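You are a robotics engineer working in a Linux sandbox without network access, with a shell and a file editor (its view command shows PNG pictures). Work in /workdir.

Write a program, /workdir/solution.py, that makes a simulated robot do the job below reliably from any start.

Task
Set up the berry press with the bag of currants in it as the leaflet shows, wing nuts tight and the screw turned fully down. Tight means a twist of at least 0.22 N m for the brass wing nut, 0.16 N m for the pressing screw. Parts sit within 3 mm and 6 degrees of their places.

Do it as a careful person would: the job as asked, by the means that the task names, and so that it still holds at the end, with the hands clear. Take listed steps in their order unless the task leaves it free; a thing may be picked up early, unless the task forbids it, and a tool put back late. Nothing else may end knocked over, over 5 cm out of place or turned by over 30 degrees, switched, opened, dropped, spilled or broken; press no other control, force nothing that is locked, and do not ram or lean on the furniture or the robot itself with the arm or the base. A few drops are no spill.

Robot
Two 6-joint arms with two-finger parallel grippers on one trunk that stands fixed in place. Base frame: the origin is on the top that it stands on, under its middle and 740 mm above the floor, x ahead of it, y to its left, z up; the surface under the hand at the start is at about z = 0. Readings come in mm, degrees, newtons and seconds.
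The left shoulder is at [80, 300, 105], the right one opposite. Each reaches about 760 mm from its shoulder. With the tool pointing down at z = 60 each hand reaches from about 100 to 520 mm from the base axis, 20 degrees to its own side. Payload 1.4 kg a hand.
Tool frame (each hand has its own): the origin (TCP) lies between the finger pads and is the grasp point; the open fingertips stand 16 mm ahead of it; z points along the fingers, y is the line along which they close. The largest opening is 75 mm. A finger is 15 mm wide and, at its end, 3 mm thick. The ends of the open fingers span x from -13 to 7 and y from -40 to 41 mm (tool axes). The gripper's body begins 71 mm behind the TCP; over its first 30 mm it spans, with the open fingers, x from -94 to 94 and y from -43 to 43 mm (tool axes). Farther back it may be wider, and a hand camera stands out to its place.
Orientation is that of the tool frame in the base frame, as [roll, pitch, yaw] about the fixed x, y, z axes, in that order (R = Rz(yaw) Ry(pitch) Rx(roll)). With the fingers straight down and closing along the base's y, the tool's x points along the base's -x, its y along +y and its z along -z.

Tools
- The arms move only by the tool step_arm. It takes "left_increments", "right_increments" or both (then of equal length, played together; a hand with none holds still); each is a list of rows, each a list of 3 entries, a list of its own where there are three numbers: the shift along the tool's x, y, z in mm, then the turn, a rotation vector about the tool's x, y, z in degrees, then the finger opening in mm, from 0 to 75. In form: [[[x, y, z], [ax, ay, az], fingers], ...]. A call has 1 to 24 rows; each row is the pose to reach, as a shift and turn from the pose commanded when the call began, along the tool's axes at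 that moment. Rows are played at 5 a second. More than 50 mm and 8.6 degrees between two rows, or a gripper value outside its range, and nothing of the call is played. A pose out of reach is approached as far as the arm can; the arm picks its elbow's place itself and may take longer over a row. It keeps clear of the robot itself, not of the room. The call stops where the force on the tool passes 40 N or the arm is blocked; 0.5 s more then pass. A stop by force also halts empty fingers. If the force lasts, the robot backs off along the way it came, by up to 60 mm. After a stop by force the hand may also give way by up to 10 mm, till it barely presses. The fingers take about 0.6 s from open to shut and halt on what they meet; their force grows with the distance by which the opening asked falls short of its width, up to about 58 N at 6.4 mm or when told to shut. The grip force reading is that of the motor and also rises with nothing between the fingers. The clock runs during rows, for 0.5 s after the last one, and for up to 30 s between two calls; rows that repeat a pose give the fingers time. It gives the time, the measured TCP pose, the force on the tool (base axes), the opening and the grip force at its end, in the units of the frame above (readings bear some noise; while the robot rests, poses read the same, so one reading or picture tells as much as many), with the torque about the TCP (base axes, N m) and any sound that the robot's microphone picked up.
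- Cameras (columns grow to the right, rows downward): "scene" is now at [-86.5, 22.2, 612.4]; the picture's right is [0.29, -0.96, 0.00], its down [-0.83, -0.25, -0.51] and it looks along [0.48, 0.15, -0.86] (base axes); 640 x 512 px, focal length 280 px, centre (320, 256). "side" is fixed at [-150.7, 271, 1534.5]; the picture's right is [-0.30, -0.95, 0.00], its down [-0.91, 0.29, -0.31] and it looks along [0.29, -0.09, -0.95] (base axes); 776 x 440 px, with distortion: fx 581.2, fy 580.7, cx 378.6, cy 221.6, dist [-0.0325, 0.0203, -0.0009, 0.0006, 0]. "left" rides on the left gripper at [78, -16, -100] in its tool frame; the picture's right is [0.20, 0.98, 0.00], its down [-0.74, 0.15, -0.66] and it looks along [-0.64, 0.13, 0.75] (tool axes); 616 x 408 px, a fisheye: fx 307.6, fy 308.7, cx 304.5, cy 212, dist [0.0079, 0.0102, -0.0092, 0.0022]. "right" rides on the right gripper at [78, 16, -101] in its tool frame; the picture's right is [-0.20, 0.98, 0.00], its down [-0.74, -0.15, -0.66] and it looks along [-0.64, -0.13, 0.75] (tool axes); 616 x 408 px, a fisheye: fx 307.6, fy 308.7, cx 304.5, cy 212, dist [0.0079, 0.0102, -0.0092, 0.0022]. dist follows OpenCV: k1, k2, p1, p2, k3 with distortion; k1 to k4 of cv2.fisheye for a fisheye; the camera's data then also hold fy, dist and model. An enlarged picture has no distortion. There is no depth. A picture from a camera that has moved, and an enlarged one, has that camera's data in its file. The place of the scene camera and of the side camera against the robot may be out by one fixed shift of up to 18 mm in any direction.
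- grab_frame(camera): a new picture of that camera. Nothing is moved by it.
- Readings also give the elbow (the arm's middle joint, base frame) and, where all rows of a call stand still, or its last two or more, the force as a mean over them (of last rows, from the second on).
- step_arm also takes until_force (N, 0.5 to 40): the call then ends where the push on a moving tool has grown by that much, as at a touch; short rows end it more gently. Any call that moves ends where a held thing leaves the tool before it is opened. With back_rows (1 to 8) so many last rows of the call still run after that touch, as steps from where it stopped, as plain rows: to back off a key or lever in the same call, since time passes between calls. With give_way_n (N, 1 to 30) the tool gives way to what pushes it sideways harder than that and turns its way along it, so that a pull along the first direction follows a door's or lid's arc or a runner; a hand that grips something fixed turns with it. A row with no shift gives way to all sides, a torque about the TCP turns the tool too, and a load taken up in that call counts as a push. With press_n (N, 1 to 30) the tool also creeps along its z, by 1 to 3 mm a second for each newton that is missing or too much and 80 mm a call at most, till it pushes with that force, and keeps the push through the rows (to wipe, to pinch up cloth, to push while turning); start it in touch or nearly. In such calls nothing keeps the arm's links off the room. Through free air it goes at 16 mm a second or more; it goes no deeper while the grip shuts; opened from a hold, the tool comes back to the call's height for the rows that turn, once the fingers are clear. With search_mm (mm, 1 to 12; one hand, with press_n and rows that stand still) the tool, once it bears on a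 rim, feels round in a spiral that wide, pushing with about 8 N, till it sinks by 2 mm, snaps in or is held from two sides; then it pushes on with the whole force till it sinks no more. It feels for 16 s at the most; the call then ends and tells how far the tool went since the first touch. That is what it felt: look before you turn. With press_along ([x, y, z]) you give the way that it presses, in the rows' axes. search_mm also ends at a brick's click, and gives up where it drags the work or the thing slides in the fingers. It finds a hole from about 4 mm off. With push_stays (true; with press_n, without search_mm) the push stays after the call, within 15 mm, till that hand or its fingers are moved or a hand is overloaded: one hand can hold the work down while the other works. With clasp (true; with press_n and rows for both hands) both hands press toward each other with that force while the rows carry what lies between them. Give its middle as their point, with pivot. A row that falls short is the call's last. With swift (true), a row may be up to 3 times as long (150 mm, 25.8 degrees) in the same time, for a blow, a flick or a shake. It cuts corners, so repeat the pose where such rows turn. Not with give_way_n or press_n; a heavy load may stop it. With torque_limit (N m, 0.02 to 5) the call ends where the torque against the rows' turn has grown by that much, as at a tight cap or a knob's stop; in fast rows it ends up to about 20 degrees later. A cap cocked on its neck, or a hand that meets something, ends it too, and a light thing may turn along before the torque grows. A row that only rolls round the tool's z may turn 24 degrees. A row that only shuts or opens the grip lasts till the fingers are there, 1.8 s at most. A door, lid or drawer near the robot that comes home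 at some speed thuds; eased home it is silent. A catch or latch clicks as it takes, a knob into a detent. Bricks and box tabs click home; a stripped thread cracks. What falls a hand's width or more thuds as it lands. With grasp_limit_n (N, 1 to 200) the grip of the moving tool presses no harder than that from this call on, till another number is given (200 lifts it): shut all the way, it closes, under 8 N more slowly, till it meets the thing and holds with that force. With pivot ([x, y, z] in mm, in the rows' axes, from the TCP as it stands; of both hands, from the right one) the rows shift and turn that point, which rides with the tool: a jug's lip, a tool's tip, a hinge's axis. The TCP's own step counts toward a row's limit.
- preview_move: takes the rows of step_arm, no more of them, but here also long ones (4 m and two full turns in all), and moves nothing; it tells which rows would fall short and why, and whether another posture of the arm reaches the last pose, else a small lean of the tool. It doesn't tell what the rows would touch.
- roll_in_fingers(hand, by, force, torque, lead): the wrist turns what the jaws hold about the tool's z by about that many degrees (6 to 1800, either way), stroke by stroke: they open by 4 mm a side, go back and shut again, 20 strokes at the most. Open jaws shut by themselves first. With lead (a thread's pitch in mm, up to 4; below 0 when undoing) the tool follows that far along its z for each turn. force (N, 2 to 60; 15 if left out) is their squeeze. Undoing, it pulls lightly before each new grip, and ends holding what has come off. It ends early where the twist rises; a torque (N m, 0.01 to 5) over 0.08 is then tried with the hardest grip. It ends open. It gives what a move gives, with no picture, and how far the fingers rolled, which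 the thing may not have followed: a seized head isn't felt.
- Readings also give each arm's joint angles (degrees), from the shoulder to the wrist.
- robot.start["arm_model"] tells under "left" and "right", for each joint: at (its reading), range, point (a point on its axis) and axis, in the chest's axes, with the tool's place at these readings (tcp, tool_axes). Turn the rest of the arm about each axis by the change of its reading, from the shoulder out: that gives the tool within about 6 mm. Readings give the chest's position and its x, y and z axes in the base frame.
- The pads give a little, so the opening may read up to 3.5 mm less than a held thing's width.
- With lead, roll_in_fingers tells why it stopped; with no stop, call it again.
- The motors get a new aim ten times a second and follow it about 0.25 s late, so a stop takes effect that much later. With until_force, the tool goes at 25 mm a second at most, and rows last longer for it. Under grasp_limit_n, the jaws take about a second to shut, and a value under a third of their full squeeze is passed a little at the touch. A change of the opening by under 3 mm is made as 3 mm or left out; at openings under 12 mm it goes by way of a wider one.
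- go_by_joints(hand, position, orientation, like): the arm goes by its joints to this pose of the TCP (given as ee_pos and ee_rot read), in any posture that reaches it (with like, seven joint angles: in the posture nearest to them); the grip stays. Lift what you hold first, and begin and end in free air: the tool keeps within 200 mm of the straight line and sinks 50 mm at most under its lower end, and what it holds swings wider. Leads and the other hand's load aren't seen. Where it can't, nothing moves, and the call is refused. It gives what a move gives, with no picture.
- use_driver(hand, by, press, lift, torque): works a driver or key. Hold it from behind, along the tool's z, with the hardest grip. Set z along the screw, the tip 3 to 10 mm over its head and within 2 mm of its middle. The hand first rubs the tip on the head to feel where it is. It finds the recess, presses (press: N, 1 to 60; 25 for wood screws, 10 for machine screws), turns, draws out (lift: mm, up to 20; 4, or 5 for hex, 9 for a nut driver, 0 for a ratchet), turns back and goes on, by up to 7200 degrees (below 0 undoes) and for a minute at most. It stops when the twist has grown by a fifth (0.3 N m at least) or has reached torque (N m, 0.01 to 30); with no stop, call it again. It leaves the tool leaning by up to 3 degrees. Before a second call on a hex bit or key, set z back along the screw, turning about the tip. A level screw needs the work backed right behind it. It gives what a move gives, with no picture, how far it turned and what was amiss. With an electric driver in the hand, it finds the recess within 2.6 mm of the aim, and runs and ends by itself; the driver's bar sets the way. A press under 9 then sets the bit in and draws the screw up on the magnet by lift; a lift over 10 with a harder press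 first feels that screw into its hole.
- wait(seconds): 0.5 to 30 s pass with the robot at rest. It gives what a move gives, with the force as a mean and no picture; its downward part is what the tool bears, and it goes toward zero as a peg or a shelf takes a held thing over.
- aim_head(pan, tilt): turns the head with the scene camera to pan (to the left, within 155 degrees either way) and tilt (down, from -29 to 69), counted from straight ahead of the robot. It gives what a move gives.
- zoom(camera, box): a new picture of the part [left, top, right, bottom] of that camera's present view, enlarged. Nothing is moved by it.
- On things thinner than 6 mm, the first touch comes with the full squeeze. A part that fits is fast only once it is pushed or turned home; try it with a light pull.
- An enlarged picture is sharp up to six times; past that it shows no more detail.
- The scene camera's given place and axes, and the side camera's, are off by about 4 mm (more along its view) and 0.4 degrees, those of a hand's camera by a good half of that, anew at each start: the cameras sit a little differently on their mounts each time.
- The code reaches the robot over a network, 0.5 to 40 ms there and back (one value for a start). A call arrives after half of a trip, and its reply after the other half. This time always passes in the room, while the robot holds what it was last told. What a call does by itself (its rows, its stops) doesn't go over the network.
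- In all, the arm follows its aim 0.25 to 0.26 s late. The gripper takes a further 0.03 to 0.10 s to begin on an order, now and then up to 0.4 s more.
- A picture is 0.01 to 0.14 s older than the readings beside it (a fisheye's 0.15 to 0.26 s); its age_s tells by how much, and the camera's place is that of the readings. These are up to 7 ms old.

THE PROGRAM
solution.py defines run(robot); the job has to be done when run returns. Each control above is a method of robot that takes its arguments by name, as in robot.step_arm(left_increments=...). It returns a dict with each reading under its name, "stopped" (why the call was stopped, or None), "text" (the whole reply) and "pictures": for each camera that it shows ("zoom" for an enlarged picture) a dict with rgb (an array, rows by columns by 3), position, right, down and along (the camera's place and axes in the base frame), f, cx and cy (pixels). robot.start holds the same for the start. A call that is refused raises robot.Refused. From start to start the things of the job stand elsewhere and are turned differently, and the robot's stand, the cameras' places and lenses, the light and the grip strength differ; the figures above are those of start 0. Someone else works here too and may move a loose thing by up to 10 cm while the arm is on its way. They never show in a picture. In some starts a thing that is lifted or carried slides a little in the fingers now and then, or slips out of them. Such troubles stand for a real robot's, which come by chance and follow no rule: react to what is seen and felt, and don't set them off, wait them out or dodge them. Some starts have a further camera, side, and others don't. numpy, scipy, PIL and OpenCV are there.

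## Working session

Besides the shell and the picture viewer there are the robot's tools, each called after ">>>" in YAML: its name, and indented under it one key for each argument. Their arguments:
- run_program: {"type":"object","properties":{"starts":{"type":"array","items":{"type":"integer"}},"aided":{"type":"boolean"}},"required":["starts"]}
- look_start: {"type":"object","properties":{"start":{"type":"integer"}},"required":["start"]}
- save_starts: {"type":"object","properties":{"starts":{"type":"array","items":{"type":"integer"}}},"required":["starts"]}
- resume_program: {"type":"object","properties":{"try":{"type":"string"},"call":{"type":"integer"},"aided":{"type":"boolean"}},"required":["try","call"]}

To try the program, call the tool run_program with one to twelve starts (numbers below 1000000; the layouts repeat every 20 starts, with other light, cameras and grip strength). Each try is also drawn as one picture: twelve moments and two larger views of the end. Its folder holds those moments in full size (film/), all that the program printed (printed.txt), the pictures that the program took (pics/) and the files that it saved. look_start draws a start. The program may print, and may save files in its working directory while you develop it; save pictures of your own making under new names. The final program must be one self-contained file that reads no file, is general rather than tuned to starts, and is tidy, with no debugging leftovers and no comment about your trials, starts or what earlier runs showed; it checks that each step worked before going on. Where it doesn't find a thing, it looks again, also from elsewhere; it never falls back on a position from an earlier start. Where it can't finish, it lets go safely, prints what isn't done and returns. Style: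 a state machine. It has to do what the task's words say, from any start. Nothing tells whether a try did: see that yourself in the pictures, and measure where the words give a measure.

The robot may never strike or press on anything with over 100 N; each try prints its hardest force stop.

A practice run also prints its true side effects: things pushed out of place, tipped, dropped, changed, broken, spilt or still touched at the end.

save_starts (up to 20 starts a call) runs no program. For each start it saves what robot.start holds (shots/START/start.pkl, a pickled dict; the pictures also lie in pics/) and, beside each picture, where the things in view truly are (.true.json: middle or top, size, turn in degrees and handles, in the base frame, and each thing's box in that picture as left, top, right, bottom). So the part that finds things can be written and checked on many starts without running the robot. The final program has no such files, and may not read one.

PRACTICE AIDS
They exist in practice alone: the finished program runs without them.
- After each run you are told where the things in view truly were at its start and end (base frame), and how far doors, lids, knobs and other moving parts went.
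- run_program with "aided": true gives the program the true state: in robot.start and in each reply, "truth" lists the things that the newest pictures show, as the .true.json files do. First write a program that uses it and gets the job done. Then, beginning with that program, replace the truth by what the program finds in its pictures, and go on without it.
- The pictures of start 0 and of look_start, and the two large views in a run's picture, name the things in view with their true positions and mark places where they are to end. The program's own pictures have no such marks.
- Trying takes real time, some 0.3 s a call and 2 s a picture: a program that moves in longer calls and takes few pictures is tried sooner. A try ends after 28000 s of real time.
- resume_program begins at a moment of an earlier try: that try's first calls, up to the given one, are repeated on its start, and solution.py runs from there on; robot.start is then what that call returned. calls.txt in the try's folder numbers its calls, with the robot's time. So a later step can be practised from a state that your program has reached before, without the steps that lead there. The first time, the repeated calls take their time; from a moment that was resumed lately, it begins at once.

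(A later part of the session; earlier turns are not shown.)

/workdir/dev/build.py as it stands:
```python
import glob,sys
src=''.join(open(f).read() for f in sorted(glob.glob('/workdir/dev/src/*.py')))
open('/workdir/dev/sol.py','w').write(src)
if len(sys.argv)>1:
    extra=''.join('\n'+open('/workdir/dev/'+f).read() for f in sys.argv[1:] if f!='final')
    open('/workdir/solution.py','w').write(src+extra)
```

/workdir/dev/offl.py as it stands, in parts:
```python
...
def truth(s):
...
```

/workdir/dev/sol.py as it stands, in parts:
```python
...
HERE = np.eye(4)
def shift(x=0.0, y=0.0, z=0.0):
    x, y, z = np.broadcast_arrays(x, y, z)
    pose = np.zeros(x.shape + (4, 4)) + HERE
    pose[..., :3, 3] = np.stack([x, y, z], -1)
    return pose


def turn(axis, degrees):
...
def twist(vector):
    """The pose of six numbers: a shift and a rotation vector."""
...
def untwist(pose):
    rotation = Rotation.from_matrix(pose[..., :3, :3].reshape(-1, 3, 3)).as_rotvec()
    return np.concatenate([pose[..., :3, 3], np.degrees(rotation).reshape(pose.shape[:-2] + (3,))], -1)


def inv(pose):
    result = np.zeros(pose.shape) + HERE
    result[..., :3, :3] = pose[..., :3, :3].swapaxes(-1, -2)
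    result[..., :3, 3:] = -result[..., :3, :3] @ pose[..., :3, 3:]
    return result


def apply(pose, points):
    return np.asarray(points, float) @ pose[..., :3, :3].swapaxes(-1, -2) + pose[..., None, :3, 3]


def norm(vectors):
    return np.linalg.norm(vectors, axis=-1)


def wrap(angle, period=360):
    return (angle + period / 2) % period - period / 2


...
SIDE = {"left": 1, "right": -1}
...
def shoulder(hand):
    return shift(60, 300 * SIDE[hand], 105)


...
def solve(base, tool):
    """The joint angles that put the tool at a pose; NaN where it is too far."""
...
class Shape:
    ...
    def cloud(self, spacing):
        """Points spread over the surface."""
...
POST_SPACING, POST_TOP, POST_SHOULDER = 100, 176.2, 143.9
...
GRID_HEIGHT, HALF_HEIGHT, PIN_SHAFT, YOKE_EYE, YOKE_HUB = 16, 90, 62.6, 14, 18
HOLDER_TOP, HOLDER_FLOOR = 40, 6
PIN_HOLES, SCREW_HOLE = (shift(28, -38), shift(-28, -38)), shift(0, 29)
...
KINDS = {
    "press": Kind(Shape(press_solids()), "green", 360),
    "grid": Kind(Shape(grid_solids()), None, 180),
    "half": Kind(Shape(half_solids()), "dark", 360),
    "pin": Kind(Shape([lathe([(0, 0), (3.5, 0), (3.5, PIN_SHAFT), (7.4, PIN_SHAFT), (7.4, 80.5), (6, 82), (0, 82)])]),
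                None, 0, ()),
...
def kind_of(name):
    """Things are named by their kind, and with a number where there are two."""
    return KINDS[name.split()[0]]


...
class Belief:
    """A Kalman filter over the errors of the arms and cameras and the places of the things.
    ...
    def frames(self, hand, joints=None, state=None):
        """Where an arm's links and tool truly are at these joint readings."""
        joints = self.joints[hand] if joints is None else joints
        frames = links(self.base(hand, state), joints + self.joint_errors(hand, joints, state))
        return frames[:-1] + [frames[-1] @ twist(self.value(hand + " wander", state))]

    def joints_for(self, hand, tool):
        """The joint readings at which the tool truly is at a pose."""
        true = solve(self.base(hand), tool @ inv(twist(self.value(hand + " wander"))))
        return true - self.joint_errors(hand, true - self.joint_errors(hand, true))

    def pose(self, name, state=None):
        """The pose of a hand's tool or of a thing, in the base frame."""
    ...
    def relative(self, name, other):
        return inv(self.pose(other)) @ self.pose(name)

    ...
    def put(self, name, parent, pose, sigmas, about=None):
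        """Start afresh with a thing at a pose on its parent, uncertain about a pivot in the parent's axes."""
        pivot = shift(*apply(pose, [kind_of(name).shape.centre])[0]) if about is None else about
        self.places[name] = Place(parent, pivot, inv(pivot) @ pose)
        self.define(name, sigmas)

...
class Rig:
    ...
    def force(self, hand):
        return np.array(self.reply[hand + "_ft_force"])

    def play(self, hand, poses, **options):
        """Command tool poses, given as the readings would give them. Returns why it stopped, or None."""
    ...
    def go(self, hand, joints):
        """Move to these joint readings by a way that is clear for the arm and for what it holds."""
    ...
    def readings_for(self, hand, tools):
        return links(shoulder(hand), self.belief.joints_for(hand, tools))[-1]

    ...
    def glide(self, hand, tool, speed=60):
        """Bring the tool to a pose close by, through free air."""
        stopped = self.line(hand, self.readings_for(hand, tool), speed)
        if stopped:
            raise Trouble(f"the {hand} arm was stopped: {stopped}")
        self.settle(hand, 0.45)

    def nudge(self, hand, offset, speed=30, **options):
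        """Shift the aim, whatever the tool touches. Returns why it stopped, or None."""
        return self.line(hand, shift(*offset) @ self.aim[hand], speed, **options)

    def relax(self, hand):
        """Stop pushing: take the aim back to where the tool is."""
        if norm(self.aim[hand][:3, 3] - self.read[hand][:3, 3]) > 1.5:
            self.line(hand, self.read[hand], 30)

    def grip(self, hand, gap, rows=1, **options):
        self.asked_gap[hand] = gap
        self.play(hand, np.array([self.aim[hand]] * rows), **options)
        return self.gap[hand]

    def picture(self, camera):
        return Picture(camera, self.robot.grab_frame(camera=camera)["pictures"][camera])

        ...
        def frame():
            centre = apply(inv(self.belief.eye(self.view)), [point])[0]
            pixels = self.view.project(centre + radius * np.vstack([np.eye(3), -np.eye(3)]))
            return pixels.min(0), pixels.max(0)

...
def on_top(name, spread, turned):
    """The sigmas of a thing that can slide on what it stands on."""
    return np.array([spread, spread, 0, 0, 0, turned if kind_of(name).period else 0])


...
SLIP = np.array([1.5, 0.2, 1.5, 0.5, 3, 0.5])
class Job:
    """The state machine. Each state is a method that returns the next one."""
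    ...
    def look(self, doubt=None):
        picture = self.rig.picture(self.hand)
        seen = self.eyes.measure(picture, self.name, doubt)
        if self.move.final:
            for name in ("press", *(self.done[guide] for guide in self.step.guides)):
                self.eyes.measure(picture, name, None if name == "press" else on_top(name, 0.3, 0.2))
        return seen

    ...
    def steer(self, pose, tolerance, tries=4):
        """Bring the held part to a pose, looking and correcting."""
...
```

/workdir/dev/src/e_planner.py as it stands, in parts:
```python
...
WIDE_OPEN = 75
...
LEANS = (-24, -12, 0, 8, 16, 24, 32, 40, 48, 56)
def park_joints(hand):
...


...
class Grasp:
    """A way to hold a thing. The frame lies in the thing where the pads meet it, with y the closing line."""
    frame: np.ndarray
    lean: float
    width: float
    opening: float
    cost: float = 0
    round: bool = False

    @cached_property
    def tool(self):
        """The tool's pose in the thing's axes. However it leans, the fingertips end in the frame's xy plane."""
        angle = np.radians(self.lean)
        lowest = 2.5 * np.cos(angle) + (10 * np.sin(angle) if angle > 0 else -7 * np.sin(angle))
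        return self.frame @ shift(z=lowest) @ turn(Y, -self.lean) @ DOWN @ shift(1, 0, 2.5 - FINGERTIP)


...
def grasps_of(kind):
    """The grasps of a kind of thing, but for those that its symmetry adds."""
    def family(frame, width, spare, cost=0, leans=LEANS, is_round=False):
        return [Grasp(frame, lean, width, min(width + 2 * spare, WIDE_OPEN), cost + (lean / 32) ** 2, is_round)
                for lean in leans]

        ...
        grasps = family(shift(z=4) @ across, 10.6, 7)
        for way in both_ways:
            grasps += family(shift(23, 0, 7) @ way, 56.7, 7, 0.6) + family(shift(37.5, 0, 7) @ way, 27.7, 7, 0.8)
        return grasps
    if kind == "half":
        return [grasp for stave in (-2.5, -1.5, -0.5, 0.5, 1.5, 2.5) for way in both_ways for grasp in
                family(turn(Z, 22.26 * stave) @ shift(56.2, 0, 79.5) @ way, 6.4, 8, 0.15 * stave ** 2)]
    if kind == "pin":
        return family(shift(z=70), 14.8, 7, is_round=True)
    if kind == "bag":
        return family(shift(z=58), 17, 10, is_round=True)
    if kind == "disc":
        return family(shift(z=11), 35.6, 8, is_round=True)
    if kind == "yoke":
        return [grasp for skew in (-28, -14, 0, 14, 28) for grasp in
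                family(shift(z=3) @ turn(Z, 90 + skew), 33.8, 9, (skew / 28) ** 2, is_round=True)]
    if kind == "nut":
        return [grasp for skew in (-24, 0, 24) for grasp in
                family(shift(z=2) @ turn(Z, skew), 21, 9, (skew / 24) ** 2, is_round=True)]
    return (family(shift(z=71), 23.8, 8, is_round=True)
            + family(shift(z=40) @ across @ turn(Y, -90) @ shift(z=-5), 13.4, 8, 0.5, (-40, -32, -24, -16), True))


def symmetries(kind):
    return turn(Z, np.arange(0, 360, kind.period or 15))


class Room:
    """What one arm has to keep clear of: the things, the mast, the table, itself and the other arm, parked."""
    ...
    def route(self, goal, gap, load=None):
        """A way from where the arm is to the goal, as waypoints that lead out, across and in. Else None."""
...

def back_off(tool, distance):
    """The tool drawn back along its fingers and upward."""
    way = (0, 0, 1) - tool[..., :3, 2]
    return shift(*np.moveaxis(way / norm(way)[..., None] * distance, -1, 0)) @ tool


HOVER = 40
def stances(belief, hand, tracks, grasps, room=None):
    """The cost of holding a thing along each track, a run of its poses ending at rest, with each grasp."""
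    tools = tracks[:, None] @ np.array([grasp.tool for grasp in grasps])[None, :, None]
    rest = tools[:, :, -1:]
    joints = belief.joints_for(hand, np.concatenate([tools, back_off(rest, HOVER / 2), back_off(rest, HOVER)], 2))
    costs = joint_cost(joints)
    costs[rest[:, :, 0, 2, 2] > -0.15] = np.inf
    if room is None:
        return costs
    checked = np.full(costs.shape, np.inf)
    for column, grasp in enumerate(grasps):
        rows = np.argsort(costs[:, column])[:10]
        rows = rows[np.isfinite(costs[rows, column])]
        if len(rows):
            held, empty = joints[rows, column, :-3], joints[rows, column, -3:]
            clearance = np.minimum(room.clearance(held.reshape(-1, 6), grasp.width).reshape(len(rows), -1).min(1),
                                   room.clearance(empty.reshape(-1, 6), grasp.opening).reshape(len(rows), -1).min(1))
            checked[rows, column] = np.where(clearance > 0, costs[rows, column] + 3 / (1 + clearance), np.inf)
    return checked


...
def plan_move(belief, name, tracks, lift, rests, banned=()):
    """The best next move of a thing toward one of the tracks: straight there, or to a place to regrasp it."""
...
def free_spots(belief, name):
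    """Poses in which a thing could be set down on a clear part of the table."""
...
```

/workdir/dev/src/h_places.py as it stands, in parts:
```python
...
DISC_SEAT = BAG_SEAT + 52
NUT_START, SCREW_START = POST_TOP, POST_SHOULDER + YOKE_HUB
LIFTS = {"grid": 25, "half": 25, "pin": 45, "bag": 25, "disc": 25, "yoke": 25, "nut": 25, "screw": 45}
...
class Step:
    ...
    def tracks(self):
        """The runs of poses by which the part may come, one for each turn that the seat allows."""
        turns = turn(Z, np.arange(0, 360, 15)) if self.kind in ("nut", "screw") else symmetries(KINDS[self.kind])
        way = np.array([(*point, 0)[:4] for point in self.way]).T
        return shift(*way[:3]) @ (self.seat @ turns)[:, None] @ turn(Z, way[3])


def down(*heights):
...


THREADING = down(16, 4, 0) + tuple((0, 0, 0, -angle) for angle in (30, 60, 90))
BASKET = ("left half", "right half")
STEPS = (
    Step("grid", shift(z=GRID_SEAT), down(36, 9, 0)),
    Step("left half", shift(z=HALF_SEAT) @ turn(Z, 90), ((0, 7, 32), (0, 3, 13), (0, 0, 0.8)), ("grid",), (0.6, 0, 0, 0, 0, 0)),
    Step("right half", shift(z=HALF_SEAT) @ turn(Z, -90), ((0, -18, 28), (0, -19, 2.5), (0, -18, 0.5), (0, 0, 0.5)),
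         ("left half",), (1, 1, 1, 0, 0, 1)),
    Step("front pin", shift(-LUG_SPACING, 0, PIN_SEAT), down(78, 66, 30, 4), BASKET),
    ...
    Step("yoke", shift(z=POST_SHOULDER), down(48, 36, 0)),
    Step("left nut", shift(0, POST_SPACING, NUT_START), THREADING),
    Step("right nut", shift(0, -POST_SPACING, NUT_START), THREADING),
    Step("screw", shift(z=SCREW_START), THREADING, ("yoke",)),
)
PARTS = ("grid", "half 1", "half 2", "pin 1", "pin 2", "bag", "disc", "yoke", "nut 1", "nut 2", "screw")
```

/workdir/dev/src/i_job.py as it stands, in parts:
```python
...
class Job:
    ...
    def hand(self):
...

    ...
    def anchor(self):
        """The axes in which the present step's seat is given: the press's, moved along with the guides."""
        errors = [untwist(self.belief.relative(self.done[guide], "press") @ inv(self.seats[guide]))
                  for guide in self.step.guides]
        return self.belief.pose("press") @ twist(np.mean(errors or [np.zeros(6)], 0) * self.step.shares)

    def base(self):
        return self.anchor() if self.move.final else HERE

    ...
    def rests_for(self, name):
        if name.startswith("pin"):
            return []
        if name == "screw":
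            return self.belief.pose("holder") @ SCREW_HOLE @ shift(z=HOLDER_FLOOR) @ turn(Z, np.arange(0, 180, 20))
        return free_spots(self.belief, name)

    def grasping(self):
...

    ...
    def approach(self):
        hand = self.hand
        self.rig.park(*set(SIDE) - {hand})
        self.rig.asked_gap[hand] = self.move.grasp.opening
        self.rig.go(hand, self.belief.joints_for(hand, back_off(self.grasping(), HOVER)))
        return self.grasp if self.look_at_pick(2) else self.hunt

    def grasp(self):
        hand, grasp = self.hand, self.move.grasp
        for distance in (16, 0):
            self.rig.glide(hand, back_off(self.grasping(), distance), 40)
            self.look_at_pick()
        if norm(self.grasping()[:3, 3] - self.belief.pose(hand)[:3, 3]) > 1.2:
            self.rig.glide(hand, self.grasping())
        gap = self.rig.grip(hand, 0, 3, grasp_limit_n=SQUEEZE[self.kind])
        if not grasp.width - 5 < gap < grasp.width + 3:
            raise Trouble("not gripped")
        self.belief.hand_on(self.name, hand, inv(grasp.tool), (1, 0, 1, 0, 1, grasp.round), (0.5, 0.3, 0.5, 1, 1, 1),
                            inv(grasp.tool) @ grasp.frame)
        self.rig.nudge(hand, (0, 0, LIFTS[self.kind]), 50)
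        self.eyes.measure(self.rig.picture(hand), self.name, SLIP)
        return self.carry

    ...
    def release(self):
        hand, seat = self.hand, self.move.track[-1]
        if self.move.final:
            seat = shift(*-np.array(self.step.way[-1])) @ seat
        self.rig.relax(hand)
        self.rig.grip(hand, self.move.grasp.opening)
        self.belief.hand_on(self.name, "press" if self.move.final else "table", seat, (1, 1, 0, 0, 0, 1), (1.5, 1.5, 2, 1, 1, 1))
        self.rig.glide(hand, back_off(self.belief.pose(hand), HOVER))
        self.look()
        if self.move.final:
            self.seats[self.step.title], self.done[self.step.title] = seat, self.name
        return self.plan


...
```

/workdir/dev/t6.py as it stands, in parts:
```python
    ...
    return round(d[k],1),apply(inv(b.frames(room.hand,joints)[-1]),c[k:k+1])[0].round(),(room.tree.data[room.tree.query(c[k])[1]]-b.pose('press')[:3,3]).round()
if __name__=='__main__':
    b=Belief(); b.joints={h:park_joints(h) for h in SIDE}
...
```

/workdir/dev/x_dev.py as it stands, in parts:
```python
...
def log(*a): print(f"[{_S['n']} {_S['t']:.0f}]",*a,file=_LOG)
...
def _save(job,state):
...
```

```bash
cd /workdir/dev; export OMP_NUM_THREADS=1; python3 - <<'E'
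p='src/e_planner.py'; s=open(p).read()
s=s.replace('''    round: bool = False

    @cached_property''','''    round: bool = False
    rise: float = 1

    @cached_property''')
s=s.replace('''    def family(frame, width, spare, cost=0, leans=LEANS, is_round=False):
        return [Grasp(frame, lean, width, min(width + 2 * spare, WIDE_OPEN), cost + (lean / 32) ** 2, is_round)
                for lean in leans]''','''    def family(frame, width, spare, cost=0, leans=LEANS, **more):
        return [Grasp(frame, lean, width, min(width + 2 * spare, WIDE_OPEN), cost + (lean / 32) ** 2, **more)
                for lean in leans]''')
s=s.replace("is_round=True","round=True")
a=s.index('    return (family(shift(z=71)'); b=s.index('def symmetries')
s=s[:a]+'''    beside = across @ turn(Y, -90) @ shift(z=-4)
    return (family(shift(z=71), 23.8, 8, round=True)
            + family(shift(z=31) @ beside, 13.4, 8, 0.5, (-24, -18, -12, 0), round=True, rise=0)
            + family(shift(z=43) @ beside @ turn(Z, 180), 13.4, 8, 0.5, (40, 32, 24, 16, 0), round=True, rise=0))


'''+s[b:]
s=s.replace('''def back_off(tool, distance):
    """The tool drawn back along its fingers and upward."""
    way = (0, 0, 1) - tool[..., :3, 2]''','''def back_off(tool, distance, rise=1):
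    """The tool drawn back along its fingers, and as much upward as the rise says."""
    way = np.multiply.outer(rise, (0, 0, 1)) - tool[..., :3, 2]''')
s=s.replace('''    rest = tools[:, :, -1:]
    joints = belief.joints_for(hand, np.concatenate([tools, back_off(rest, HOVER / 2), back_off(rest, HOVER)], 2))''','''    rest, rises = tools[:, :, -1:], [[grasp.rise] for grasp in grasps]
    joints = belief.joints_for(hand, np.concatenate(
        [tools, back_off(rest, HOVER / 2, rises), back_off(rest, HOVER, rises)], 2))''')
open(p,'w').write(s)
p='src/h_places.py'; s=open(p).read()
s=s.replace('''THREADING = down(16, 4, 0) + tuple((0, 0, 0, -angle) for angle in (30, 60, 90))
''','')
s=s.replace('NUT_START), THREADING','NUT_START), down(23, 11, 0)').replace('SCREW_START), THREADING','SCREW_START), down(23, 11, 0)')
s=s.replace("NUT_START, SCREW_START = POST_TOP, POST_SHOULDER + YOKE_HUB","NUT_START, SCREW_START = 168.6, POST_SHOULDER + YOKE_HUB - 7")
s=s.replace('''        way = np.array([(*point, 0)[:4] for point in self.way]).T
        return shift(*way[:3]) @ (self.seat @ turns)[:, None] @ turn(Z, way[3])''','''        return shift(*np.transpose(self.way)) @ (self.seat @ turns)[:, None]''')
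open(p,'w').write(s)
p='src/i_job.py'; s=open(p).read()
s=s.replace("back_off(self.grasping(), HOVER)","back_off(self.grasping(), HOVER, self.move.grasp.rise)").replace("back_off(self.grasping(), distance)","back_off(self.grasping(), distance, grasp.rise)").replace("back_off(self.belief.pose(hand), HOVER)","back_off(self.belief.pose(hand), HOVER, self.move.grasp.rise)")
s=s.replace('''        if name == "screw":
            return self.belief.pose("holder") @ SCREW_HOLE @ shift(z=HOLDER_FLOOR) @ turn(Z, np.arange(0, 180, 20))
''','')
open(p,'w').write(s)
E
python3 build.py; cat > t5.py <<'E'
from offl import *
import sys
PR={0:(350,150),1:(300,-100),2:(350,250),3:(350,50),4:(350,200),5:(350,-50),6:(350,150),7:(350,-250),8:(350,250),9:(350,50),10:(350,-50),11:(300,0),12:(350,50),13:(350,-50),14:(350,50),15:(350,-150),16:(350,-50),17:(350,200),18:(350,200),19:(350,-50)}
def world(s):
    b=Belief(); b.joints={h:park_joints(h) for h in SIDE}
    for n,T in truth(s).items(): b.put(n,'table',T,np.zeros(6))
    b.put('press','table',shift(*PR[s]),np.zeros(6)); return b
if __name__=='__main__':
  only=sys.argv[1]
  for s in map(int,sys.argv[2:]):
    b=world(s); t0=time.time(); out=[]
    for step,n in zip(STEPS,PARTS):
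        if n not in b.places: out.append(n+' ?'); continue
        tr=b.pose('press')@step.tracks; k=n.split()[0]; txt=''
        for it in range(3 if only=='all' or k in only else 0):
            rests=[] if k=='pin' else free_spots(b,n)
            m=plan_move(b,n,tr,LIFTS[k],rests)
            if m is None: txt+='NONE'; break
            txt+=f"{m.hand[0]}{m.grasp.lean}"+(f"w{m.grasp.width:.0f}z{m.grasp.frame[2,3]:.0f}" if k in('grid','screw') else '')+f"({m.cost:.1f})"
            h=m.hand; b.joints[h]=b.joints_for(h,shift(z=LIFTS[k])@b.pose(n)@m.symmetry@m.grasp.tool); t1=time.time()
            r=Room(b,h,[n]).route(b.joints_for(h,m.track[0]@m.grasp.tool),m.grasp.width,apply(inv(m.grasp.tool),kind_of(n).shape.cloud(7)))
            txt+='[NOWAY]' if r is None else f"[{len(r[0])},{len(r[2])},z{b.frames(h,np.array(r[1]))[-1][:,2,3].max():.0f}]"
            b.joints[h]=park_joints(h)
            if m.final: break
            b.put(n,'table',m.track[-1],np.zeros(6)); txt+='>'
        b.put(n,'table',b.pose('press')@step.seat@shift(z=-10*(k=='nut')),np.zeros(6))
        if txt: out.append(k[:2]+':'+txt)
    print(s,' '.join(out),round(time.time()-t0),flush=True)
E
(python3 t5.py screw,nut 0 1 2 3 4 5 6 7 8 9 > o1.txt &  python3 t5.py screw,nut 10 11 12 13 14 15 16 17 18 19 > o2.txt; wait); cat o1.txt o2.txt
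```

```text
0 nu:l24(2.5)[0,1,z228] nu:r32(3.0)[0,1,z230] sc:r40w13z43(5.0)[0,1,z250] 1
1 nu:l32(3.2)[2,1,z231] nu:r24(2.7)[0,1,z228] sc:r0w13z43(4.8)[1,0,z235]>l-12w13z31(1.3)[0,1,z229] 2
2 nu:l24(2.5)[1,1,z228] nu:r40(2.8)[0,1,z228] sc:r-12w13z31(1.6)[0,1,z238] 1
3 nu:r40(3.0)[0,1,z228] nu:r24(1.7)[0,1,z228] sc:NONE 1
4 nu:l24(2.0)[0,1,z228] nu:l24(1.9)[1,1,z230] sc:r-12w13z31(1.3)[0,1,z232] 1
5 nu:r16(5.8)[1,0,z187]>l24(1.6)[0,1,z229] nu:r24(1.5)[0,1,z228] sc:r-24w13z31(2.4)[0,1,z232] 2
6 nu:l48(4.8)[1,1,z241] nu:l24(2.8)[0,1,z229] sc:r-12w13z31(1.9)[0,1,z232] 1
7 nu:r24(2.0)[0,1,z231] nu:r24(1.7)[0,1,z228] sc:r-12w13z31(1.8)[0,1,z232] 1
8 nu:l24(1.7)[0,1,z234] nu:l24(2.5)[1,1,z230] sc:r40w13z43(5.2)[0,0,z141]>l-12w13z31(1.3)[0,1,z232] 1
9 nu:r40(2.9)[0,1,z228] nu:l32(1.9)[1,1,z303] sc:r-18w13z31(2.1)[0,1,z230] 1
10 nu:r32(2.7)[0,1,z230] nu:r24(1.6)[0,1,z228] sc:r32w24z71(3.9)[1,1,z284] 1
11 nu:r32(2.4)[0,1,z230] nu:r24(2.0)[0,1,z234] sc:r-12w13z31(1.7)[0,1,z229] 1
12 nu:l24(1.5)[0,1,z230] nu:r24(3.3)[0,1,z228] sc:r-12w13z31(1.8)[0,1,z229] 1
13 nu:r32(1.9)[0,1,z234] nu:r24(1.9)[0,1,z251] sc:r24w13z43(3.0)[0,1,z245] 1
14 nu:l24(2.8)[0,1,z230] nu:r32(3.7)[0,1,z230] sc:r-12w13z31(1.3)[0,1,z229] 1
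15 nu:r24(2.8)[0,1,z228] nu:r24(2.7)[1,1,z228] sc:r0w13z31(5.1)[0,0,z274]>r-12w13z31(1.2)[0,1,z232] 2
16 nu:r32(2.4)[0,1,z230] nu:r-24(4.7)[0,1,z229] sc:r16w13z43(4.4)[1,1,z247] 1
17 nu:l24(1.6)[0,1,z236] nu:r40(3.3)[0,1,z230] sc:r-12w13z31(2.4)[1,1,z248] 1
18 nu:l24(1.5)[0,1,z228] nu:NONE sc:NONE 1
19 nu:r32(2.0)[0,1,z230] nu:r24(2.7)[1,1,z228] sc:r24w13z43(3.0)[0,1,z245] 1
```

```bash
cd /workdir/dev; cat > x_exp.py <<'E'
def tru(s,word,cam='scene'):
    s.rig.picture(cam)
    t=[(t['centre'],t.get('yaw'),t.get('tilt'),t['foot_top_z']) for t in _S.get('truth',[]) if word in t['name'] and t['centre'][2]>60]
    log('   TRUTH',t); return t[0] if t else None
def swing(s,centre,deg,dz=0,step=4,**o):
    r=s.rig; h=s.hand; n=int(abs(deg)/step)+1; k=np.r_[np.arange(1,n+1)/n,1]
    true=s.belief.frames(h,solve(shoulder(h),r.aim[h]))[-1]; c=shift(*centre)
    return r.play(h,r.readings_for(h,shift(z=dz*k)@c@turn(Z,deg*k)@inv(c)@true),**o)
def expfit(s):
    r=s.rig; b=s.belief; h=s.hand; tr=s.move.track
    s.steer(tr[1],.8,6); tru(s,'screw',h)
    for k in range(7):
        r.nudge(h,(0,0,-2.5),10); s.look(SLIP/3); tru(s,'screw',h)
        if r.force(h)[2]>9: break
    _save(s,'expb')
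    r.relax(h); r.grip(h,s.move.grasp.opening); tru(s,'screw',h); r.glide(h,back_off(b.pose(h),30,s.move.grasp.rise)); tru(s,'screw',h)
    _save(s,'expc')
Job.fit=expfit
def exp(s):
    s.done['left nut']='nut 1'; s.done['right nut']='nut 2'
    return s.plan
E
python3 build.py x_dev.py x_exp.py
```

```text
(no output)
```

>>> resume_program:
  try: "009_start7"
  call: 268
  aided: true

```text
start 7: the program ran to its end; ended at 338 s after 18 calls; force stops 0; side effects: none; picture: runs/017_start7/film.png
truly, at the start (base frame, mm): wooden drain grid middle [501.0, -200.0, 8.0], turned 142.0 degrees; stave basket half middle [180.0, -154.0, 45.0], turned 121.0 degrees; stave basket half middle [262.0, 71.0, 45.0], turned 80.0 degrees; brass-headed pin middle [272.0, -610.0, 47.0], turned -99.0 degrees; brass-headed pin middle [263.0, -666.0, 47.0], turned -99.0 degrees; tied bag of currants middle [484.0, 195.0, 37.0], turned -147.0 degrees; green pressing disc middle [200.0, -389.0, 14.0], turned 31.0 degrees; green yoke middle [497.0, -670.0, 9.0], turned 135.0 degrees; brass wing nut middle [378.0, -465.0, 11.0], turned -103.0 degrees; brass wing nut middle [550.0, -373.0, 11.0], turned -142.0 degrees; pressing screw middle [96.0, -614.0, 10.0], turned -101.0 degrees; pin holder middle [305.0, -644.0, 20.0], turned -99.0 degrees; must basin middle [690.0, 230.0, 43.0], turned -90.0 degrees
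truly, at the end (base frame, mm): stave basket half middle [352.0, -277.0, 81.0], turned 93.0 degrees; stave basket half middle [349.0, -224.0, 81.0], turned -88.0 degrees; brass-headed pin middle [278.0, -253.0, 94.0], turned -45.0 degrees; brass-headed pin middle [422.0, -247.0, 94.0], turned -47.0 degrees; green pressing disc middle [350.0, -251.0, 112.0], turned 108.0 degrees; green yoke middle [349.0, -250.0, 153.0], turned -90.0 degrees; brass wing nut middle [378.0, -465.0, 11.0], turned -103.0 degrees; brass wing nut middle [550.0, -373.0, 11.0], turned -142.0 degrees; pressing screw middle [96.0, -614.0, 10.0], turned -101.0 degrees
Trouble('the screw is nowhere to be seen')
done ['grid', 'left half', 'right half', 'front pin', 'back pin', 'bag', 'disc', 'yoke', 'left nut', 'right nut'] sim 337 wall 20 calls 286
```

```bash
cd /workdir/dev; W=260 ./lg 017_start7 268 400 'see . press'
```

```text
[268 323] resumed /workdir/runs/012_start7/st/0268_322.90_plan.pkl 0.8099019513592927
[268 323] == plan | screw yoke wall 0
[268 323] == search | screw screw wall 0
[269 329] >r 24r 529.4 248.9 -309.0 | 101.3 -0.8 143.1 g52 @ -128.6 -722.2 198.5 F 2.6 4.5 -3.9 M -0.06 0.00 0.07 gap 52.2 0.0 
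[270 330] >r 4r 11.5 -90.4 14.3 | 9.4 -0.0 12.8 g52 @ -213.4 -693.7 182.6 F -0.4 0.5 1.5 M 0.01 0.03 0.06 gap 52.2 0.0 
[286 337] !! Trouble the screw is nowhere to be seen
[286 337] Traceback (most recent call last):
```

```bash
cd /workdir/dev; cat >> x_exp.py <<'E'
def exp(s):
    s.done['left nut']='nut 1'; s.done['right nut']='nut 2'
    T=shift(96,-614)@turn(Z,-101)@KINDS['screw'].rests[0]@shift(z=-43); T[2,3]=6.6
    s.belief.put('screw','table',T,on_top('screw',3,3))
    return s.plan
E
python3 build.py x_dev.py x_exp.py
```

```text
(no output)
```

>>> resume_program:
  try: "009_start7"
  call: 268
  aided: true

```text
start 7: the program ran to its end; ended at 365 s after 53 calls; force stops 0; side effects: none; picture: runs/018_start7/film.png
truly, at the start (base frame, mm): wooden drain grid middle [501.0, -200.0, 8.0], turned 142.0 degrees; stave basket half middle [180.0, -154.0, 45.0], turned 121.0 degrees; stave basket half middle [262.0, 71.0, 45.0], turned 80.0 degrees; brass-headed pin middle [272.0, -610.0, 47.0], turned -99.0 degrees; brass-headed pin middle [263.0, -666.0, 47.0], turned -99.0 degrees; tied bag of currants middle [484.0, 195.0, 37.0], turned -147.0 degrees; green pressing disc middle [200.0, -389.0, 14.0], turned 31.0 degrees; green yoke middle [497.0, -670.0, 9.0], turned 135.0 degrees; brass wing nut middle [378.0, -465.0, 11.0], turned -103.0 degrees; brass wing nut middle [550.0, -373.0, 11.0], turned -142.0 degrees; pressing screw middle [96.0, -614.0, 10.0], turned -101.0 degrees; pin holder middle [305.0, -644.0, 20.0], turned -99.0 degrees; must basin middle [690.0, 230.0, 43.0], turned -90.0 degrees
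truly, at the end (base frame, mm): stave basket half middle [352.0, -277.0, 81.0], turned 93.0 degrees; stave basket half middle [349.0, -224.0, 81.0], turned -88.0 degrees; brass-headed pin middle [278.0, -253.0, 94.0], turned -45.0 degrees; brass-headed pin middle [422.0, -247.0, 94.0], turned -47.0 degrees; green pressing disc middle [350.0, -251.0, 112.0], turned 108.0 degrees; green yoke middle [350.0, -250.0, 153.0], turned -90.0 degrees; brass wing nut middle [378.0, -465.0, 11.0], turned -103.0 degrees; brass wing nut middle [550.0, -373.0, 11.0], turned -142.0 degrees; pressing screw middle [350.0, -250.0, 200.0], turned 109.0 degrees; berry press leaflet middle [708.0, -271.0, 133.0], turned -89.0 degrees; pin holder middle [305.0, -644.0, 20.0], turned -99.0 degrees
done ['grid', 'left half', 'right half', 'front pin', 'back pin', 'bag', 'disc', 'yoke', 'left nut', 'right nut'] sim 365 wall 68 calls 321
```

```bash
cd /workdir/dev; W=260 ./lg 018_start7 268 400 'see . press'
```

```text
[268 323] resumed /workdir/runs/017_start7/st/0268_322.90_plan.pkl 0.8099019513592927
[268 323] == plan | screw yoke wall 0
[268 323] == approach | screw screw right lean -12 w13.4 cost 1.8 final True wall 0
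[269 329] >r 24r 292.7 1.1 -96.2 | -40.0 25.1 -169.9 g29 @ 222.2 -537.5 129.9 F -0.4 1.9 0.1 M -0.01 -0.02 0.03 gap 28.5 0.1 
[270 332] >r 11r -133.7 -71.4 40.2 | 5.2 -6.6 71.0 g29 @ 106.8 -617.5 63.4 F 0.5 1.2 1.5 M 0.02 -0.03 -0.01 gap 28.5 0.0 
[271 332] see r screw OK q0.51 n195 inn -0.9 1.9 0.8 0.2 -0.1 0.3 | at 137.4 -622.9 6.6
[271 332] == grasp | screw screw wall 7
[272 333] >r 5r -3.7 0.6 26.6 | 0.1 -0.1 0.2 g29 @ 105.1 -616.9 37.1 F 0.8 0.0 0.2 M 0.02 -0.04 0.00 gap 28.5 0.0 
[273 333] see r screw OK q0.51 n183 inn -0.7 0.9 1.1 1.5 0.3 0.5 | at 137.1 -623.2 6.6
[274 335] >r 4r -0.3 1.1 16.0 | -0.1 -0.2 0.4 g29 @ 105.9 -618.5 21.2 F 0.0 0.4 1.8 M 0.02 0.01 0.01 gap 28.5 0.1 
[275 335] see r screw OK q0.49 n173 inn 1.7 -1.4 -2.1 -0.0 -0.7 1.2 | at 138.1 -622.5 6.6
[276 336] >r 2r 2.0 -1.9 -0.4 | -0.2 0.0 -0.5 g29 @ 106.4 -616.9 19.8 F -0.1 -3.2 -0.2 M 0.00 0.02 0.02 gap 28.5 0.1 
[277 337] >r 3r 0.0 0.0 -0.0 g0 grasp_limit_n=60 @ 107.3 -616.5 19.9 F -1.1 1.6 0.2 M -0.04 -0.09 0.02 gap 14.1 56.6 
[278 339] >r 6r 4.8 -0.4 -44.7 g0 @ 107.2 -616.1 63.3 F -0.3 0.4 -5.0 M -0.03 -0.06 0.02 gap 14.1 55.3 
[279 339] see r screw OK q0.67 n112 inn -1.2 -0.5 0.8 -1.9 0.2 1.3 | at 136.6 -622.5 50.5
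[279 339] == carry | screw screw wall 16
[280 344] >r 24r 190.5 -357.3 -142.6 | -96.8 27.6 -146.5 g0 @ 351.3 -308.5 218.9 F 1.3 1.2 0.8 M 0.08 0.14 -0.07 gap 14.1 55.8 
[281 346] >r 6r 36.3 45.4 -5.7 | -12.3 -1.5 -16.6 g0 @ 340.9 -255.4 199.6 F 0.0 0.8 0.2 M -0.01 0.00 -0.01 gap 14.1 56.1 
[282 346] see r screw OK q0.66 n83 inn 1.8 -2.8 -1.5 -1.6 1.2 -0.3 | press -5.2 -2.5 168.1 -1.8 3.0 -74.9
[282 346] see r yoke OK q0.84 n181 inn 0.3 0.3 1.2 0.3 -1.0 -0.4 | press 0.0 0.4 144.5 -0.1 -1.4 -0.1
[283 347] >r 3r 2.6 0.8 7.2 | 0.4 -2.7 -0.9 g0 @ 345.2 -252.8 192.7 F 0.1 -1.7 -1.2 M 0.00 0.07 0.04 gap 14.1 56.0 
[284 347] see r screw OK q0.77 n53 inn 1.0 -2.3 -2.3 -0.0 0.6 -0.4 | press -0.5 -0.2 160.6 -1.3 1.5 -75.2
[284 347] see r yoke OK q0.79 n286 inn 0.2 -0.0 0.1 -0.1 -0.1 0.2 | press 0.2 0.3 144.6 -0.1 -1.5 -0.1
[285 348] >r 2r -2.7 0.7 1.4 | -0.2 -1.0 -0.1 g0 @ 347.8 -252.9 194.2 F 0.4 1.5 -0.4 M 0.01 0.06 -0.02 gap 14.1 55.9 
[286 348] see r screw OK q0.74 n54 inn 0.3 -2.4 -2.3 0.1 0.8 -0.4 | press 2.6 -1.0 161.9 -0.2 0.5 -75.0
[286 348] see r yoke OK q0.80 n280 inn -0.5 -0.2 0.3 0.1 -0.7 0.3 | press -0.1 0.4 144.7 -0.1 -1.7 0.1
[287 349] >r 2r -2.2 -0.2 0.7 | -0.1 -0.2 -0.3 g0 @ 348.8 -251.8 195.7 F -1.8 -0.9 -4.1 M 0.00 0.08 0.00 gap 14.1 55.7 
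[288 349] see r screw OK q0.72 n56 inn 0.7 -1.9 -1.6 0.1 0.6 -0.5 | press 3.1 0.6 163.2 -0.1 0.5 -75.0
[288 349] see r yoke OK q0.81 n283 inn -0.5 0.2 0.3 -0.0 -0.1 0.3 | press -0.4 0.5 144.8 -0.0 -1.8 0.2
[289 350] >r 2r -1.5 0.6 0.2 | -0.3 -0.2 -0.3 g0 @ 349.8 -252.2 196.7 F -0.2 0.3 -4.4 M 0.00 0.00 0.01 gap 14.1 56.1 
[290 350] see r screw OK q0.72 n57 inn 0.0 0.2 0.0 0.4 -0.1 -0.0 | press 4.3 -0.3 164.0 0.0 0.3 -74.8
[290 350] see r yoke OK q0.79 n285 inn 0.2 -0.2 0.0 0.0 0.2 -0.2 | press -0.3 0.4 144.8 -0.0 -1.7 0.1
[291 352] >r 2r -0.9 0.1 -0.3 | 0.1 0.1 -0.1 g0 @ 350.6 -251.7 200.5 F -1.0 -1.3 -4.9 M 0.05 0.00 0.00 gap 14.1 55.4 
[292 352] see r screw OK q0.71 n81 inn -0.0 -0.4 0.1 -1.4 0.2 -0.4 | press 4.6 0.2 168.2 -0.6 0.4 -74.7
[292 352] see r yoke OK q0.91 n177 inn 0.2 0.0 0.2 0.0 -0.7 -0.1 | press -0.1 0.3 144.8 -0.0 -1.7 0.1
[293 352] >r 2r 1.4 0.3 0.1 | 0.0 -0.8 -0.0 g0 @ 349.7 -252.4 198.6 F 0.5 0.3 -0.1 M -0.01 0.10 -0.02 gap 14.1 55.4 
[294 352] see r screw OK q0.76 n74 inn 0.0 -0.8 -0.3 -1.2 0.3 0.0 | press 3.6 -0.9 166.5 -0.5 0.3 -74.8
[294 352] see r yoke OK q0.81 n282 inn -0.2 -0.1 0.0 0.1 0.1 0.1 | press -0.3 0.4 144.8 -0.0 -1.7 0.1
[295 352] TRUTH [([354.0, -250.0, 210.0], 104.0, 3, [166.0, 253.0])]
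[296 354] >r 3r 2.5 -0.1 0.4 g0 @ 349.6 -252.9 196.3 F -0.4 0.2 -0.3 M 0.00 0.04 -0.06 gap 14.1 56.1 
[297 354] see r screw OK q0.70 n56 inn 0.2 -1.5 -2.3 1.1 0.6 -0.5 | press 3.9 -0.8 163.7 -0.1 -0.0 -74.9
[297 354] see r yoke OK q0.79 n281 inn 0.0 -0.0 0.2 0.0 -0.9 0.1 | press -0.2 0.4 144.8 -0.0 -1.8 0.2
[298 354] TRUTH [([353.0, -250.0, 207.0], 104.0, 3, [163.0, 251.0])]
[299 355] >r 3r 2.5 -0.1 0.4 g0 @ 349.6 -252.4 193.8 F 0.7 0.4 0.3 M 0.01 0.11 -0.02 gap 14.1 55.6 
[300 355] see r screw OK q0.75 n51 inn 0.3 -1.2 -1.3 0.8 0.5 -0.5 | press 4.0 -0.2 161.2 0.3 -0.3 -74.8
[300 355] see r yoke OK q0.72 n286 inn -0.0 0.2 -0.2 0.0 1.5 -0.0 | press -0.4 0.4 144.8 -0.0 -1.6 0.2
[301 355] TRUTH [([354.0, -250.0, 205.0], 104.0, 3, [161.0, 249.0])]
[302 356] >r 3r 2.5 -0.1 0.4 g0 @ 350.6 -252.1 193.7 F 0.5 1.4 1.2 M -0.02 0.13 -0.01 gap 14.1 55.9 
[303 356] see r screw OK q0.77 n51 inn 0.3 -1.2 -1.5 0.2 0.5 -0.2 | press 5.4 -0.1 160.7 1.0 -1.0 -74.9
[303 356] see r yoke OK q0.72 n282 inn 0.2 -0.1 -0.3 0.0 1.3 0.0 | press -0.3 0.3 144.8 -0.0 -1.5 0.2
[304 356] TRUTH [([354.0, -250.0, 205.0], 104.0, 3, [161.0, 249.0])]
[305 358] >r 3r 2.5 -0.1 0.4 g0 @ 351.0 -251.0 193.5 F 0.4 -1.8 0.4 M 0.00 0.11 0.06 gap 14.1 55.8 
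[306 358] see r screw OK q0.75 n51 inn -0.0 -1.5 -1.5 0.1 0.6 -0.4 | press 6.0 1.1 160.6 1.8 -1.7 -74.7
[306 358] see r yoke OK q0.72 n278 inn 0.1 0.2 -0.4 -0.1 0.9 0.1 | press -0.3 0.4 144.7 -0.0 -1.4 0.2
[307 358] TRUTH [([355.0, -250.0, 205.0], 104.0, 4, [161.0, 249.0])]
[308 359] >r 3r 2.5 -0.1 0.4 g0 @ 351.9 -251.6 193.2 F -1.1 -1.0 1.8 M 0.00 0.11 -0.04 gap 14.1 56.3 
[309 359] see r screw OK q0.75 n49 inn 0.0 -2.0 -1.6 -0.3 0.7 -0.4 | press 7.2 -0.3 160.1 2.6 -2.4 -74.9
[309 359] see r yoke OK q0.75 n275 inn -0.1 -0.3 -0.3 -0.1 0.5 0.1 | press -0.4 0.3 144.7 -0.0 -1.3 0.2
[310 359] TRUTH [([356.0, -250.0, 205.0], 104.0, 5, [160.0, 250.0])]
[311 360] >r 3r 2.5 -0.1 0.4 g0 @ 352.5 -252.1 192.9 F 0.2 0.0 1.6 M -0.01 0.10 -0.03 gap 14.1 56.1 
[312 360] see r screw OK q0.76 n49 inn -0.0 -2.0 -1.4 -0.8 0.6 -0.4 | press 8.0 -0.4 159.9 3.2 -2.9 -75.1
[312 360] see r yoke OK q0.73 n266 inn -0.3 -0.2 -0.3 -0.1 0.6 0.1 | press -0.6 0.3 144.7 -0.0 -1.3 0.3
[313 360] TRUTH [([356.0, -249.0, 205.0], 104.0, 5, [160.0, 250.0])]
[314 361] >r 3r 2.5 -0.1 0.4 g0 @ 353.4 -252.5 192.4 F -2.1 0.6 2.7 M -0.04 0.09 -0.08 gap 14.1 55.6 
[315 361] see r screw OK q0.76 n47 inn 0.0 -1.6 -1.3 -0.9 0.7 -0.4 | press 9.0 -0.2 159.5 3.5 -2.9 -75.0
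[315 361] see r yoke OK q0.77 n245 inn -0.3 -0.0 -0.7 -0.2 0.6 0.3 | press -0.8 0.3 144.7 -0.0 -1.2 0.4
[316 361] TRUTH [([356.0, -250.0, 205.0], 104.0, 6, [160.0, 250.0])]
[317 363] >r 4r -12.0 -1.2 1.4 | -0.1 -2.7 -0.5 g0 @ 354.1 -252.6 193.8 F 0.8 0.8 -1.1 M 0.01 -0.01 0.00 gap 14.1 56.1 
[318 364] >r 1r 0.0 0.0 0.0 g29 @ 354.6 -252.3 197.1 F -0.6 0.2 -1.9 M 0.03 0.06 -0.02 gap 29.1 0.0 
[319 364] TRUTH [([350.0, -249.0, 204.0], 103.0, 14, [157.0, 252.0])]
[320 365] >r 4r -3.6 -0.5 -29.7 | -0.1 -1.1 -0.3 g29 @ 330.0 -259.8 211.7 F 0.8 0.2 0.7 M 0.03 -0.04 -0.06 gap 29.1 0.0 
[321 365] TRUTH [([350.0, -250.0, 200.0], 109.0, 1, [156.0, 243.0])]
```

```bash
cd /workdir/dev; python3 - <<'E'
p='src/i_job.py'; s=open(p).read()
a=s.index("        errors = [untwist("); b=s.index("    def base(")
s=s[:a]+'''        pivot = shift(*self.step.seat[:3, 3])
        errors = [untwist(inv(pivot) @ self.belief.relative(self.done[guide], "press") @ inv(self.seats[guide]) @ pivot)
                  for guide in self.step.guides]
        error = twist(np.mean(errors or [np.zeros(6)], 0) * self.step.shares)
        return self.belief.pose("press") @ pivot @ error @ inv(pivot)

'''+s[b:]
open(p,'w').write(s)
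E
cat >> x_exp.py <<'E'
def circle(s,g,c,rad,a0,deg,z0,z1,speed=80,**o):
    r=s.rig; h=s.hand; n=int(abs(np.radians(deg))*rad*5/speed)+1; k=np.r_[np.arange(1,n+1)/n,1]; a=np.radians(a0+deg*k)
    return r.play(h,r.readings_for(h,shift(c[0]+rad*np.cos(a),c[1]+rad*np.sin(a),z0+(z1-z0)*k)@g),**o)
def exp(s):
    r=s.rig; b=s.belief; h=s.hand
    c=b.pose('yoke')[:3,3]; sh=shoulder(h)[:3,3]; az=np.degrees(np.arctan2(*(c-sh)[1::-1]))
    b.put('screw','press',shift(0,0,156.5)@turn(Z,109),(.5,.5,2,1,1,5)); s.look()
    g=turn(Z,az)@Grasp(HERE,40,0,0).tool; a0=109-180+50; rad=35; z=156.5+77-10
    p=lambda z:shift(c[0]+rad*np.cos(np.radians(a0)),c[1]+rad*np.sin(np.radians(a0)),z)@g
    r.grip(h,0,grasp_limit_n=10)
    r.go(h,b.joints_for(h,p(z+30))); s.look(); r.glide(h,p(z)); s.look(); tru(s,'screw',h)
    for k in range(40):
        d=90 if k<4 else 180
        circle(s,g,c,rad,a0,-d,z,z); a0-=d
        e=(r.read[h]-r.aim[h])[:3,3]; log('err',e,'a',wrap(a0)); t=tru(s,'screw',h); z=t[0][2]-43+77-10
        if t[2]>15 or norm(e)>14: break
    _save(s,'expd')
E
python3 build.py x_dev.py x_exp.py
```

```text
(no output)
```

>>> resume_program:
  try: "018_start7"
  call: 321
  aided: true

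```text
start 7: the program ran to its end; ended at 400 s after 35 calls; force stops 0; side effects: berry screw is still touched; picture: runs/019_start7/film.png
truly, at the start (base frame, mm): wooden drain grid middle [501.0, -200.0, 8.0], turned 142.0 degrees; stave basket half middle [180.0, -154.0, 45.0], turned 121.0 degrees; stave basket half middle [262.0, 71.0, 45.0], turned 80.0 degrees; brass-headed pin middle [272.0, -610.0, 47.0], turned -99.0 degrees; brass-headed pin middle [263.0, -666.0, 47.0], turned -99.0 degrees; tied bag of currants middle [484.0, 195.0, 37.0], turned -147.0 degrees; green pressing disc middle [200.0, -389.0, 14.0], turned 31.0 degrees; green yoke middle [497.0, -670.0, 9.0], turned 135.0 degrees; brass wing nut middle [378.0, -465.0, 11.0], turned -103.0 degrees; brass wing nut middle [550.0, -373.0, 11.0], turned -142.0 degrees; pressing screw middle [96.0, -614.0, 10.0], turned -101.0 degrees; pin holder middle [305.0, -644.0, 20.0], turned -99.0 degrees; must basin middle [690.0, 230.0, 43.0], turned -90.0 degrees
truly, at the end (base frame, mm): stave basket half middle [352.0, -277.0, 81.0], turned 93.0 degrees; stave basket half middle [349.0, -224.0, 81.0], turned -88.0 degrees; brass-headed pin middle [278.0, -253.0, 94.0], turned -45.0 degrees; green pressing disc middle [350.0, -251.0, 112.0], turned 108.0 degrees; green yoke middle [351.0, -250.0, 153.0], turned -90.0 degrees; brass wing nut middle [378.0, -465.0, 11.0], turned -103.0 degrees; brass wing nut middle [550.0, -373.0, 11.0], turned -142.0 degrees; pressing screw middle [351.0, -250.0, 170.0], turned 109.0 degrees; berry press leaflet middle [708.0, -271.0, 133.0], turned -89.0 degrees; pin holder middle [305.0, -644.0, 20.0], turned -99.0 degrees
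done ['grid', 'left half', 'right half', 'front pin', 'back pin', 'bag', 'disc', 'yoke', 'left nut', 'right nut'] sim 400 wall 59 calls 356
```

```bash
cd /workdir/dev; W=300 ./lg 019_start7 268 600 'see . press|> grab' | sed 's/>r [0-9]*r .* g0//; s/^\[[0-9 ]*\]//' | paste -sd' ' | sed 's/ @/\n@/g; s/ M .* gap [0-9. ]*//' | cut -c1-260 | sed 's/ M .* gap [0-9. ]*/ /'
```

```text
 resumed /workdir/runs/018_start7/st/0321_365.10_expc.pkl 0.5064495102246421  see r screw OK q0.63 n199 inn -1.8 -3.3 -2.4 -1.5 0.7 1.1 | press 1.2 -0.4 154.2 -0.8 -0.1 110.0  see r yoke OK q0.84 n139 inn 0.2 -0.1 -0.6 0.1 -0.6 -0.2 | press -0.8 0.3 144.6 -0.0
@ 329.5 -259.3 209.8 F -0.2 -0.7 -0.5err [-41.7 23.3 -9. ] a -21.0  TRUTH [([351.0, -250.0, 170.0], 109.0, 2, [126.0, 214.0])]
```

```bash
cd /workdir/dev; W=200 ./lg 019_start7 268 600 'see . (press|yoke)|> grab' | sed 's/ M .* gap [0-9. ]*/ /; s/>r [0-9]*r .* g0//'
```

```text
[321 365] resumed /workdir/runs/018_start7/st/0321_365.10_expc.pkl 0.5064495102246421
[322 365] see r screw OK q0.63 n199 inn -1.8 -3.3 -2.4 -1.5 0.7 1.1 | press 1.2 -0.4 154.2 -0.8 -0.1 110.0
[323 367]  grasp_limit_n=10 @ 329.5 -259.3 209.8 F -0.2 -0.7 -0.5 
[324 371]  @ 372.9 -266.0 266.0 F -2.2 0.8 -1.3 
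[325 371] see r screw OK q0.82 n227 inn 0.1 -0.3 -0.5 -1.1 -0.5 -1.2 | press 1.7 -0.1 155.7 -0.7 -0.6 109.3
[326 373]  @ 373.8 -264.7 238.4 F 1.8 -0.1 2.8 
[327 373] see r screw OK q0.71 n255 inn 0.9 -0.2 0.4 -0.8 0.1 -0.4 | press 1.7 0.2 155.5 -0.9 -0.9 109.1
[328 373] TRUTH [([350.0, -250.0, 200.0], 109.0, 0, [157.0, 243.0])]
[329 374]  @ 335.9 -283.3 243.8 F 3.4 -0.8 2.9 
[329 374] err [7.3 1.2 5.2] a -111.0
[330 374] TRUTH [([348.0, -250.0, 199.0], 62.0, 2, [155.0, 243.0])]
[331 376]  @ 310.5 -242.9 242.0 F -0.7 -1.8 -2.0 
[331 376] err [ 1.6 -2.6 3.5] a 159.0
[332 376] TRUTH [([350.0, -250.0, 197.0], -30.0, 0, [154.0, 240.0])]
[333 378]  @ 354.1 -221.1 236.6 F 1.3 1.1 4.3 
[333 378] err [-0. -1.1 0.4] a 69.0
[334 378] TRUTH [([356.0, -250.0, 197.0], -111.0, 8, [150.0, 244.0])]
[335 379]  @ 376.8 -255.2 239.3 F 2.0 3.8 3.5 
[335 379] err [2.7 9.4 3.5] a -21.0
[336 379] TRUTH [([354.0, -251.0, 195.0], 156.0, 5, [147.0, 243.0])]
[337 381]  @ 310.1 -241.0 235.8 F -1.2 -1.5 -2.4 
[337 381] err [ 1.2 -0.5 1.4] a 159.0
[338 381] TRUTH [([350.0, -250.0, 191.0], -33.0, 0, [148.0, 234.0])]
[339 383]  @ 376.5 -254.7 232.4 F 2.1 3.1 4.4 
[339 383] err [ 2.4 10. 2.6] a -21.0
[340 383] TRUTH [([353.0, -251.0, 189.0], 156.0, 5, [141.0, 237.0])]
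[341 385]  @ 310.7 -242.9 229.1 F -1.6 -1.4 -2.0 
[341 385] err [ 1.8 -2.4 0.7] a 159.0
[342 385] TRUTH [([350.0, -250.0, 185.0], -30.0, 0, [142.0, 228.0])]
[343 388]  @ 373.7 -259.1 224.9 F 2.8 2.7 3.6 
[343 388] err [-0.4 5.6 1.1] a -21.0
[344 388] TRUTH [([351.0, -251.0, 182.0], 142.0, 0, [139.0, 225.0])]
[345 390]  @ 310.6 -241.5 221.7 F -1.9 -1.7 -1.7 
[345 390] err [ 1.7 -1. 0.3] a 159.0
[346 390] TRUTH [([350.0, -250.0, 179.0], -35.0, 0, [136.0, 222.0])]
[347 392]  @ 373.5 -257.5 218.7 F 1.8 2.3 -0.2 
[347 392] err [-0.6 7.2 0.8] a -21.0
[348 392] TRUTH [([351.0, -251.0, 176.0], 144.0, 0, [133.0, 219.0])]
[349 394]  @ 311.2 -242.4 215.3 F -1.5 -2.5 -2.1 
[349 394] err [ 2.3 -1.9 -0.2] a 159.0
[350 394] TRUTH [([350.0, -250.0, 173.0], -34.0, 0, [130.0, 216.0])]
[351 396]  @ 373.6 -258.5 213.1 F 2.2 3.1 4.4 
[351 396] err [-0.4 6.2 1.2] a -21.0
[352 396] TRUTH [([350.0, -251.0, 170.0], 143.0, 0, [127.0, 213.0])]
[353 398]  @ 308.5 -239.5 209.9 F -1.7 -0.3 -2.3 
[353 398] err [-0.4 1. 0.4] a 159.0
[354 398] TRUTH [([350.0, -250.0, 170.0], 120.0, 0, [127.0, 213.0])]
[355 400]  @ 332.3 -241.4 199.9 F -13.9 7.5 10.2 
[355 400] err [-41.7 23.3 -9. ] a -21.0
[356 400] TRUTH [([351.0, -250.0, 170.0], 109.0, 2, [126.0, 214.0])]
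```

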